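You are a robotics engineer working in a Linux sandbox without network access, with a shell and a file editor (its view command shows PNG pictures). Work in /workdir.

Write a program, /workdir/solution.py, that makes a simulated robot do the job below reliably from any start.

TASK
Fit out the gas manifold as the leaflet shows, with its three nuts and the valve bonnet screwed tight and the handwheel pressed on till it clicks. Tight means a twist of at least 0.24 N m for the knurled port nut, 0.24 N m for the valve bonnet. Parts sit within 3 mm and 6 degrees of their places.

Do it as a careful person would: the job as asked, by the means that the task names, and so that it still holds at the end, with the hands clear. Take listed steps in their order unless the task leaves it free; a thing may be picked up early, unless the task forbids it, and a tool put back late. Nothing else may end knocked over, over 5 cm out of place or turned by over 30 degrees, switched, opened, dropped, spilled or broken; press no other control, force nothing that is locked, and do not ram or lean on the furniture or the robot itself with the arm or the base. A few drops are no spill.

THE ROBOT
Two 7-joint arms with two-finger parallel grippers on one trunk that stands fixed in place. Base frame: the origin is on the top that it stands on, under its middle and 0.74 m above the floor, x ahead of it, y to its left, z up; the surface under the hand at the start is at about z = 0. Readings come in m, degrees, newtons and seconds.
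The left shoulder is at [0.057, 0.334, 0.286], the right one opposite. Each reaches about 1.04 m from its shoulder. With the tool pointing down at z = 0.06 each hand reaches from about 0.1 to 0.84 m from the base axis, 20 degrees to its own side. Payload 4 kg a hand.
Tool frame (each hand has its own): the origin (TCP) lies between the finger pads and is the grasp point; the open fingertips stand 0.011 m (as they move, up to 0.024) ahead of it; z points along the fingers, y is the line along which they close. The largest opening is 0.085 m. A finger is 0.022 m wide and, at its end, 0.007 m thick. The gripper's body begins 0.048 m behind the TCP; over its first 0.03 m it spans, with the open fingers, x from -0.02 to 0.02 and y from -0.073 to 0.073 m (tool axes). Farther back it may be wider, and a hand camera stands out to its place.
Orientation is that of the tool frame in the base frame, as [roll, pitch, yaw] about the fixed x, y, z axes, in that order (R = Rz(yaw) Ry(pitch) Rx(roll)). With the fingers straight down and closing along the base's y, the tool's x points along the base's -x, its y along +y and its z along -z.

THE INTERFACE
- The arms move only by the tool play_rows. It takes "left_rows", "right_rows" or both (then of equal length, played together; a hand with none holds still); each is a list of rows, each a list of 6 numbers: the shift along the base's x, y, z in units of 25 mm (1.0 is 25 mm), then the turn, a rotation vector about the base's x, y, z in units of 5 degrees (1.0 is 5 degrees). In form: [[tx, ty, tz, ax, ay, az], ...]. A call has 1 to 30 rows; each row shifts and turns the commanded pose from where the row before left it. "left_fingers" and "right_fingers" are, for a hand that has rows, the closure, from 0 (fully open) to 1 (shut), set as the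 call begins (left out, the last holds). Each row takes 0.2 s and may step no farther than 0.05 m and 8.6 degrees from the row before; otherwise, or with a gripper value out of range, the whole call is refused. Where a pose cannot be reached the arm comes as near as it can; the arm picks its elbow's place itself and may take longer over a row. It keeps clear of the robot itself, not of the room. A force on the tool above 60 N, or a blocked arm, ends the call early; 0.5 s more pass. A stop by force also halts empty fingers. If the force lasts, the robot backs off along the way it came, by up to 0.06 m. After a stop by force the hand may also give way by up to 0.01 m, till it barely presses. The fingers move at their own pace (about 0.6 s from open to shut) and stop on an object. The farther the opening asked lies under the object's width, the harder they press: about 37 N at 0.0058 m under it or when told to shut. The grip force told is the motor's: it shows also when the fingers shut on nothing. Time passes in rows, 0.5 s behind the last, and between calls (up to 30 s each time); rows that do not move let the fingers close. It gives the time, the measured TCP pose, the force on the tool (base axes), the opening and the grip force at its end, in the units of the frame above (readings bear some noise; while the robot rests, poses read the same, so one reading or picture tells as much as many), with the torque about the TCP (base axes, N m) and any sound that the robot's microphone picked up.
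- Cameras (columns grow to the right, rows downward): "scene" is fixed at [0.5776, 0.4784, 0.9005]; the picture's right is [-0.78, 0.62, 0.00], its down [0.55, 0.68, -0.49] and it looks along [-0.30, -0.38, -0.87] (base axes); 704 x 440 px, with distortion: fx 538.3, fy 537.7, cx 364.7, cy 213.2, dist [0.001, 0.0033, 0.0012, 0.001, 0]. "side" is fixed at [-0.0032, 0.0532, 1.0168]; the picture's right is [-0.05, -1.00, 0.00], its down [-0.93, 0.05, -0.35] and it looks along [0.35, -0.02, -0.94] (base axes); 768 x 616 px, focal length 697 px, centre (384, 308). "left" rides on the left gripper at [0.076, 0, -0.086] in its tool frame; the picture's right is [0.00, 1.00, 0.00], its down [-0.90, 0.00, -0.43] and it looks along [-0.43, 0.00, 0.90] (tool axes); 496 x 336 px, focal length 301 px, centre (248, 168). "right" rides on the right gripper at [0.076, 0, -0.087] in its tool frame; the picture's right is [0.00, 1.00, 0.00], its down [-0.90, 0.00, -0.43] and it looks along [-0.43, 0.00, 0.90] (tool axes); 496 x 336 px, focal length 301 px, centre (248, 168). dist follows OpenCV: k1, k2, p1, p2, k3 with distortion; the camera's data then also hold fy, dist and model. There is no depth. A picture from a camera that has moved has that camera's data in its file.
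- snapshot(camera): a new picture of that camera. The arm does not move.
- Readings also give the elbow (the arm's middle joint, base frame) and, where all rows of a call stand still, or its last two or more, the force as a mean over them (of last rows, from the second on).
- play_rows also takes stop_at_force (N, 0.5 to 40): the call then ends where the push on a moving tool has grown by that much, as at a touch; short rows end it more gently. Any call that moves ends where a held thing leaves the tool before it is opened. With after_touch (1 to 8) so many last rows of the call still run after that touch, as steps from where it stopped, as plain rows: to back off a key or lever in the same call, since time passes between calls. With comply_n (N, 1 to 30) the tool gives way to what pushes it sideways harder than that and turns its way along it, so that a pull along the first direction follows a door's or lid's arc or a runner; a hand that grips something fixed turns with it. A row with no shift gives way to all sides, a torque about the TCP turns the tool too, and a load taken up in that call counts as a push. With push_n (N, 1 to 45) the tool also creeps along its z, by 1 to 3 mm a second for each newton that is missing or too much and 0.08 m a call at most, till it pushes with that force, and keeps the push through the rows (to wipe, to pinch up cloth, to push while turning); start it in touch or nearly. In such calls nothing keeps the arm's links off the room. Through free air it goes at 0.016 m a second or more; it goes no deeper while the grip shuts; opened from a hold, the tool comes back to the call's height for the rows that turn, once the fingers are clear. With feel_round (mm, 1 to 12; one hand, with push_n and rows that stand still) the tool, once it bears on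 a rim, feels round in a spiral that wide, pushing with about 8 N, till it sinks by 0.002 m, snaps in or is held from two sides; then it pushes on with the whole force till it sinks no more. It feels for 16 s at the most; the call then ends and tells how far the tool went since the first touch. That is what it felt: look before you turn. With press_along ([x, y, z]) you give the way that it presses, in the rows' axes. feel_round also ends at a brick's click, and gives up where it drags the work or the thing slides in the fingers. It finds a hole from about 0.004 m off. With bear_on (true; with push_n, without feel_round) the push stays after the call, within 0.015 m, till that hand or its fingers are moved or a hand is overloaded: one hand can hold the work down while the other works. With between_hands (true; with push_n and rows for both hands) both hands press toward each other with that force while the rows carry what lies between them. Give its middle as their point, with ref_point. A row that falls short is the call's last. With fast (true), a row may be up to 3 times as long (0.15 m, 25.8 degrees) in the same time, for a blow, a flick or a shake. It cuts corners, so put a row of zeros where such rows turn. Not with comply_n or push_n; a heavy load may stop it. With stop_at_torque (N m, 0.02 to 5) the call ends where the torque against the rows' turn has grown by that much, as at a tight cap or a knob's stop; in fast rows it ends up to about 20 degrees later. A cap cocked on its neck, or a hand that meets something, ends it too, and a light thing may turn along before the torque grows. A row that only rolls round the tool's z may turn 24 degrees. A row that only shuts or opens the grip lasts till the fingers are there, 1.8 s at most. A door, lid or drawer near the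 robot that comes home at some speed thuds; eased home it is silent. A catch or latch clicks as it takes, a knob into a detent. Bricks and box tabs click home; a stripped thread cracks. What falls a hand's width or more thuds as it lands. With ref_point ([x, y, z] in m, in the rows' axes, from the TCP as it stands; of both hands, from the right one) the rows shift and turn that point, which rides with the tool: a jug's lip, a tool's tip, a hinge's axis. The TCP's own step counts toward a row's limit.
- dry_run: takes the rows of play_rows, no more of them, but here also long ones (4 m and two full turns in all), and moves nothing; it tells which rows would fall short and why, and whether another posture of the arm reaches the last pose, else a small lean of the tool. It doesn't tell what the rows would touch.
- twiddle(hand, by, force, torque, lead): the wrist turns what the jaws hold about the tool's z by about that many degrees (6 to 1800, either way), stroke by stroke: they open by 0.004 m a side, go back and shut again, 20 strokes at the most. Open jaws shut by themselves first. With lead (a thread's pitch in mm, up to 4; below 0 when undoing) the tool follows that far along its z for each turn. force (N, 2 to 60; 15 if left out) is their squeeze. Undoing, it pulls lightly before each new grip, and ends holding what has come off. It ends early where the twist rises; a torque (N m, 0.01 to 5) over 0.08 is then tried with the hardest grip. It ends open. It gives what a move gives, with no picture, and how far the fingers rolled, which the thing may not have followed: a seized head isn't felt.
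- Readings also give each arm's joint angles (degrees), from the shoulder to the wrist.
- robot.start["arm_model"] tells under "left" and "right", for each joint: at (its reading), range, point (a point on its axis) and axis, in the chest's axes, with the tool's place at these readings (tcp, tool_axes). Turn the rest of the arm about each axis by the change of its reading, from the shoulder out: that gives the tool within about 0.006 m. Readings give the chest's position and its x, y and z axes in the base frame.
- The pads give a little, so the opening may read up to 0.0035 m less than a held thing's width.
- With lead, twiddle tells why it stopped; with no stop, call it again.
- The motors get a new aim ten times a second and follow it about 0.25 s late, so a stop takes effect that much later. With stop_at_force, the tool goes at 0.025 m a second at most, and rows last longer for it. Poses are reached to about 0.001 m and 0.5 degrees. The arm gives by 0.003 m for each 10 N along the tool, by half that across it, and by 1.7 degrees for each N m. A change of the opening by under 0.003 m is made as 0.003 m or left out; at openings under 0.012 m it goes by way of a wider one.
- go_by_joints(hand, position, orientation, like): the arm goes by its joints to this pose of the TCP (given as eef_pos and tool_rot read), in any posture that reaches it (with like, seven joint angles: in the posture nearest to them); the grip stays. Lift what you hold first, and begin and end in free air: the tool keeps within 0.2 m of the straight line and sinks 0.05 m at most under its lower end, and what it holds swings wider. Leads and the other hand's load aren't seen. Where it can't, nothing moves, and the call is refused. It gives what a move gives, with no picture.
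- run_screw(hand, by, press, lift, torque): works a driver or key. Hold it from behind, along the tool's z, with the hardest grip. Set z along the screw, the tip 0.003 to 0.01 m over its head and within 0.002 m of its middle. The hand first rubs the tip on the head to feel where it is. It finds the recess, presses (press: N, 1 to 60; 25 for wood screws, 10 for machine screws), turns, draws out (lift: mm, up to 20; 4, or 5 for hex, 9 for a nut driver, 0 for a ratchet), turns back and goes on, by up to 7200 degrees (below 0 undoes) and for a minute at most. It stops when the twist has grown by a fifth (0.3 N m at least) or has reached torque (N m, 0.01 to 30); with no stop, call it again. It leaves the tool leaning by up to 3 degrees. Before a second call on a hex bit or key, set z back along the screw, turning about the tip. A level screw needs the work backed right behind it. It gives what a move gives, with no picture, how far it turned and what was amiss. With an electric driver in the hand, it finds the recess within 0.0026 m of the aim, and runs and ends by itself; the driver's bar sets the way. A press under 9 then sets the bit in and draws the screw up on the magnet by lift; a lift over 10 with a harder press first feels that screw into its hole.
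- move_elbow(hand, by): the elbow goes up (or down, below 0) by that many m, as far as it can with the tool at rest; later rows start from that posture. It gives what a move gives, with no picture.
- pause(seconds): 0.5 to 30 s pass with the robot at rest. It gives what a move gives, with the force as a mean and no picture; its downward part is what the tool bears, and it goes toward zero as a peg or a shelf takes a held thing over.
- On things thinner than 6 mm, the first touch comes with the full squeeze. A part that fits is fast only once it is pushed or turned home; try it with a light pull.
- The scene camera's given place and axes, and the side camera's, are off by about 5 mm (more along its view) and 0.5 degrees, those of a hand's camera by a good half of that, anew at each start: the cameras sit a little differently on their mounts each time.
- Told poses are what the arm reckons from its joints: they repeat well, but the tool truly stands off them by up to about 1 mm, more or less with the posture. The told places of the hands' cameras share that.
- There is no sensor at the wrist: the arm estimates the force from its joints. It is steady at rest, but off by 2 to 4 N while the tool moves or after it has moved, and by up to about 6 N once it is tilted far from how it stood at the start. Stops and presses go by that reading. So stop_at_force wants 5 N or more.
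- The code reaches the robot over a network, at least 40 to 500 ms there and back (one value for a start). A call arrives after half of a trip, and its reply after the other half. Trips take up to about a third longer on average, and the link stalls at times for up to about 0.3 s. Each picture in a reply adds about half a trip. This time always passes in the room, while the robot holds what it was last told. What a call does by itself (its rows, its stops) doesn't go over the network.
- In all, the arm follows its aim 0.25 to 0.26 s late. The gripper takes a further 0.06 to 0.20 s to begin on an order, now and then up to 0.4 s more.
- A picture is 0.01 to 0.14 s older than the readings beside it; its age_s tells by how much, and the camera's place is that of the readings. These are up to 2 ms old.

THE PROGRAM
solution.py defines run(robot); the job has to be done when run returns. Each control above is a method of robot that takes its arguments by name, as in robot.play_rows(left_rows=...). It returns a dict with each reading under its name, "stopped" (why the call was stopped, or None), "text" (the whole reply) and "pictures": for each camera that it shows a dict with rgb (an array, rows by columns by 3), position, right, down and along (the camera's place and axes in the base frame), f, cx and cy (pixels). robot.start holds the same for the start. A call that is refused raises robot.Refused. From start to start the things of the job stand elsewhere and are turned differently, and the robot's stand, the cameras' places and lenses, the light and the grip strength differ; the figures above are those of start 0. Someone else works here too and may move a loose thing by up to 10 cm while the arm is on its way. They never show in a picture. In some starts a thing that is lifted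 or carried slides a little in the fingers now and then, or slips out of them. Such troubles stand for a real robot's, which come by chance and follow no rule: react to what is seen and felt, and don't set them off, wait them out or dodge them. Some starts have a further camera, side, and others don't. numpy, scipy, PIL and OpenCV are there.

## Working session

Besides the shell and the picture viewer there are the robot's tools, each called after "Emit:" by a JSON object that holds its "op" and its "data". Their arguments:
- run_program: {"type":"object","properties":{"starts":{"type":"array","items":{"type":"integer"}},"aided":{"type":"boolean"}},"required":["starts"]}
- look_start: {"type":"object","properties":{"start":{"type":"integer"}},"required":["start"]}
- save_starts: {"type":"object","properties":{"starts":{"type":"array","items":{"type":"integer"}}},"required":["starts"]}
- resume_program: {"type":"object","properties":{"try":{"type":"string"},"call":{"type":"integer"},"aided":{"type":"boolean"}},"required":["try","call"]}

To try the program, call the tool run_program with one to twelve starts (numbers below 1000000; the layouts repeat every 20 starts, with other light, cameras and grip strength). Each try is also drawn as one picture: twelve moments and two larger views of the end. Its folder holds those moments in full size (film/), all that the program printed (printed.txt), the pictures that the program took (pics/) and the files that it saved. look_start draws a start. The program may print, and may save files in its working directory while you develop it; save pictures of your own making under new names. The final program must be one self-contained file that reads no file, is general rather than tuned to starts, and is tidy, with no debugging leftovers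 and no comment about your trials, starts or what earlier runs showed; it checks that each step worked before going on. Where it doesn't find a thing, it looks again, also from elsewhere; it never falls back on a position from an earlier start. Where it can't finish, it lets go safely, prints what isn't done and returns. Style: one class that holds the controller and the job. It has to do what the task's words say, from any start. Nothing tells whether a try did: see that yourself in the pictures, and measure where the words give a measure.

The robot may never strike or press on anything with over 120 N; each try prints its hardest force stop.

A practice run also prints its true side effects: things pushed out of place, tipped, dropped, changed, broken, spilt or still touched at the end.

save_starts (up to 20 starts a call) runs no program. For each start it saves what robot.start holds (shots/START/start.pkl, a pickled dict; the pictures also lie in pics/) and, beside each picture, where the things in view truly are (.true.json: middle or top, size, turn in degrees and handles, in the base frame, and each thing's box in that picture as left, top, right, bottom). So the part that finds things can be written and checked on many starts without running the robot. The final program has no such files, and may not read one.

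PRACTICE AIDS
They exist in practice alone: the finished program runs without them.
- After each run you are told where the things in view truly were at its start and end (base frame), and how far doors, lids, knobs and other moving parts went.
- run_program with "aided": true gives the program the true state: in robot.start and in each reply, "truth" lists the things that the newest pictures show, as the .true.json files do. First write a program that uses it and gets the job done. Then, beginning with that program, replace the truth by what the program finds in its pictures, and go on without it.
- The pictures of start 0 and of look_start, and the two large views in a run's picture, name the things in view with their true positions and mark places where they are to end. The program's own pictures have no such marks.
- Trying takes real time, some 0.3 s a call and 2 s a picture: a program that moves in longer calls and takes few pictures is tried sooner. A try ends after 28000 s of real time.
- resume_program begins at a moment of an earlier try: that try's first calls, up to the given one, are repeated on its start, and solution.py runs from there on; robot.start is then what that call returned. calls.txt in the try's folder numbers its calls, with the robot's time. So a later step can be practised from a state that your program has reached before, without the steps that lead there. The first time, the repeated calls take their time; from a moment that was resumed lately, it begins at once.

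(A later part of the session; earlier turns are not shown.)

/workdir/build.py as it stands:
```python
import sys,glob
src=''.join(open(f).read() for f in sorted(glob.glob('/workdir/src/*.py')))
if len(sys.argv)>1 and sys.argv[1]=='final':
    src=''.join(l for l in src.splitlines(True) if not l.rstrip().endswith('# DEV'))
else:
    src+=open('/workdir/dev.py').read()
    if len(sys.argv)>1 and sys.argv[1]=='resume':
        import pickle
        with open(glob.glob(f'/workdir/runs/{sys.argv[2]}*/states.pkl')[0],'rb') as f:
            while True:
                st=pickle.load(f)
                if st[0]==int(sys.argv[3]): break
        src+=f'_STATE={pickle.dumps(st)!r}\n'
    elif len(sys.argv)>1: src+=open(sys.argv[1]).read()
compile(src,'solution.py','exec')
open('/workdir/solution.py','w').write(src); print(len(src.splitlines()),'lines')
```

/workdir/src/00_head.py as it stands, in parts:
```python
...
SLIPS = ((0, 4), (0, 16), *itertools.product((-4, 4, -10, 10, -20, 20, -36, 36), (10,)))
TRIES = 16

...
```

```bash
cd /workdir; for d in runs/034_start*; do echo "== $d inj $(grep -c INJECT $d/log.txt) rising $(grep -c rising $d/log.txt) hidden $(grep -c hidden $d/log.txt)"; grep -E "TROUBLE" $d/log.txt | grep -v "not in the fingers" | cut -c1-120 | head -14; done
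```

```text
== runs/034_start60 inj 8 rising 1 hidden 0
228 p59 393s TROUBLE there is no way to the BLANK port
1070 p237 1909s TROUBLE no loose poppet was found
1183 p280 2103s TROUBLE no loose poppet was found
1303 p320 2345s TROUBLE no loose poppet was found
1373 p343 2496s TROUBLE no loose poppet was found
1467 p375 2679s TROUBLE no loose poppet was found
1579 p416 2876s TROUBLE no loose poppet was found
== runs/034_start62 inj 8 rising 0 hidden 0
200 p50 402s TROUBLE the fingers missed the ring
252 p59 499s TROUBLE the fingers missed the ring
== runs/034_start67 inj 4 rising 0 hidden 0
237 p60 426s TROUBLE the fingers missed the ring
804 p165 1529s TROUBLE no loose poppet was found
906 p198 1727s TROUBLE no loose poppet was found
1007 p230 1948s TROUBLE no loose poppet was found
1084 p258 2109s TROUBLE no loose poppet was found
1172 p285 2294s TROUBLE no loose poppet was found
1271 p315 2497s TROUBLE no loose poppet was found
1389 p350 2765s TROUBLE no loose poppet was found
== runs/034_start69 inj 8 rising 0 hidden 3
220 p54 444s TROUBLE the fingers missed the ring
959 p217 2004s TROUBLE no loose nut was found
1112 p275 2350s TROUBLE no loose nut was found
1275 p344 2730s TROUBLE no loose nut was found
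1409 p393 3032s TROUBLE no loose nut was found
1555 p448 3368s TROUBLE no loose nut was found
1709 p509 3707s TROUBLE no loose nut was found
1860 p567 4068s TROUBLE no loose nut was found
== runs/034_start74 inj 5 rising 0 hidden 0
1233 p396 2703s TROUBLE no loose ceramic tube was found
2034 p704 4538s TROUBLE no loose ceramic tube was found
2963 p1048 6694s TROUBLE no loose ceramic tube was found
3726 p1344 8467s TROUBLE no loose ceramic tube was found
4518 p1638 10319s TROUBLE no loose ceramic tube was found
5434 p1978 12455s TROUBLE no loose ceramic tube was found
6394 p2335 14750s TROUBLE no loose ceramic tube was found
== runs/034_start77 inj 8 rising 1 hidden 0
```

```bash
cd /workdir && sed -i 's/^TRIES = 16/TRIES = 12/' src/00_head.py && python build.py final && grep -nE "DEV|self\.log|self\.keep|self\.check\(|check_line|check_held|truth|open\(|pickle|INJECT" solution.py; awk 'length>100' solution.py | wc -l; grep -c "^class " solution.py; tail -4 solution.py; python -c "import solution" && md5sum solution.py
```

```text
1964 lines
0
1


def run(robot):
    ManifoldJob(robot).run()
a19c60972d6e76275d875f709d5cfe61  solution.py
```

Emit:
{"op": "run_program", "data": {"starts": [100,111]}}

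```text
start 100: the program ran to its end; ended at 1339 s after 763 calls; force stops 0; side effects: none; picture: runs/035_start100/film.png
truly, at the start (base frame, m): seal ring middle [0.36, 0.37, 0.021], turned -90.0 degrees; brass ferrule middle [0.234, 0.398, 0.017], turned 16.0 degrees; copper inlet pipe middle [0.46, 0.268, 0.049], turned -90.0 degrees; seal ring middle [0.36, 0.315, 0.021], turned -90.0 degrees; brass ferrule middle [0.317, 0.395, 0.017], turned -88.0 degrees; ceramic probe tube middle [0.46, 0.372, 0.049], turned -90.0 degrees; seal ring middle [0.36, 0.26, 0.021], turned -90.0 degrees; brass ferrule middle [0.172, 0.146, 0.007], turned 53.0 degrees; blanking rod middle [0.46, 0.32, 0.049], turned -90.0 degrees; valve poppet middle [0.331, -0.313, 0.024], turned -156.0 degrees; knurled port nut middle [0.186, -0.267, 0.017], turned -131.0 degrees; knurled port nut middle [0.25, 0.097, 0.022], turned 75.0 degrees; knurled port nut middle [0.281, -0.332, 0.022], turned -139.0 degrees; valve bonnet middle [0.465, -0.257, 0.031], turned -144.0 degrees; valve handwheel middle [0.378, -0.325, 0.019], turned 12.0 degrees; bolt carton middle [0.693, 0.17, 0.485], turned -86.0 degrees
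truly, at the end (base frame, m): seal ring middle [0.414, -0.01, 0.094], turned -145.0 degrees; brass ferrule middle [0.414, -0.01, 0.103], turned -22.0 degrees; copper inlet pipe middle [0.415, 0.15, 0.111], turned -104.0 degrees; seal ring middle [0.415, 0.07, 0.094], turned -133.0 degrees; brass ferrule middle [0.414, 0.07, 0.103], turned -135.0 degrees; ceramic probe tube middle [0.415, 0.07, 0.111], turned -125.0 degrees; seal ring middle [0.414, 0.15, 0.094], turned -101.0 degrees; brass ferrule middle [0.415, 0.15, 0.103], turned 69.0 degrees; blanking rod middle [0.414, -0.01, 0.111], turned -133.0 degrees; valve poppet middle [0.414, -0.09, 0.095], turned -123.0 degrees; knurled port nut middle [0.414, 0.07, 0.102], turned 171.0 degrees; knurled port nut middle [0.414, 0.15, 0.102], turned 93.0 degrees; knurled port nut middle [0.414, -0.01, 0.102], turned -108.0 degrees; valve bonnet middle [0.414, -0.09, 0.11], turned -144.0 degrees; valve handwheel middle [0.414, -0.09, 0.128], turned 57.0 degrees; gas manifold middle [0.414, 0.03, 0.054], turned -90.0 degrees
The manifold is fitted out.

start 111: the program ran to its end; ended at 1313 s after 734 calls; force stops 0; side effects: none; picture: runs/035_start111/film.png
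truly, at the start (base frame, m): seal ring middle [0.36, 0.37, 0.021], turned -90.0 degrees; brass ferrule middle [0.175, 0.134, 0.007], turned -15.0 degrees; copper inlet pipe middle [0.46, 0.268, 0.049], turned -90.0 degrees; seal ring middle [0.36, 0.315, 0.021], turned -90.0 degrees; brass ferrule middle [0.281, 0.19, 0.017], turned 101.0 degrees; ceramic probe tube middle [0.46, 0.372, 0.049], turned -90.0 degrees; seal ring middle [0.36, 0.26, 0.021], turned -90.0 degrees; brass ferrule middle [0.256, -0.012, 0.017], turned -168.0 degrees; blanking rod middle [0.46, 0.32, 0.049], turned -90.0 degrees; valve poppet middle [0.534, -0.358, 0.024], turned 5.0 degrees; knurled port nut middle [0.19, 0.26, 0.017], turned -167.0 degrees; knurled port nut middle [0.187, 0.011, 0.017], turned 13.0 degrees; knurled port nut middle [0.224, -0.192, 0.022], turned 178.0 degrees; valve bonnet middle [0.524, -0.22, 0.031], turned -101.0 degrees; valve handwheel middle [0.413, -0.272, 0.019], turned -111.0 degrees; gas manifold middle [0.415, 0.03, 0.054], turned -90.0 degrees
truly, at the end (base frame, m): seal ring middle [0.414, -0.01, 0.094], turned -148.0 degrees; brass ferrule middle [0.414, -0.01, 0.103], turned 1.0 degrees; copper inlet pipe middle [0.414, 0.15, 0.111], turned -97.0 degrees; seal ring middle [0.414, 0.071, 0.094], turned -129.0 degrees; brass ferrule middle [0.414, 0.15, 0.103], turned 119.0 degrees; ceramic probe tube middle [0.414, 0.071, 0.111], turned -121.0 degrees; seal ring middle [0.414, 0.15, 0.094], turned -96.0 degrees; brass ferrule middle [0.414, 0.071, 0.103], turned 176.0 degrees; blanking rod middle [0.414, -0.01, 0.111], turned -138.0 degrees; valve poppet middle [0.414, -0.09, 0.095], turned 41.0 degrees; knurled port nut middle [0.414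, 0.15, 0.102], turned -137.0 degrees; knurled port nut middle [0.414, 0.07, 0.102], turned 33.0 degrees; knurled port nut middle [0.414, -0.01, 0.102], turned 175.0 degrees; valve bonnet middle [0.413, -0.09, 0.11], turned -116.0 degrees; valve handwheel middle [0.413, -0.09, 0.128], turned -87.0 degrees; gas manifold middle [0.414, 0.03, 0.054], turned -90.0 degrees
The manifold is fitted out.
```

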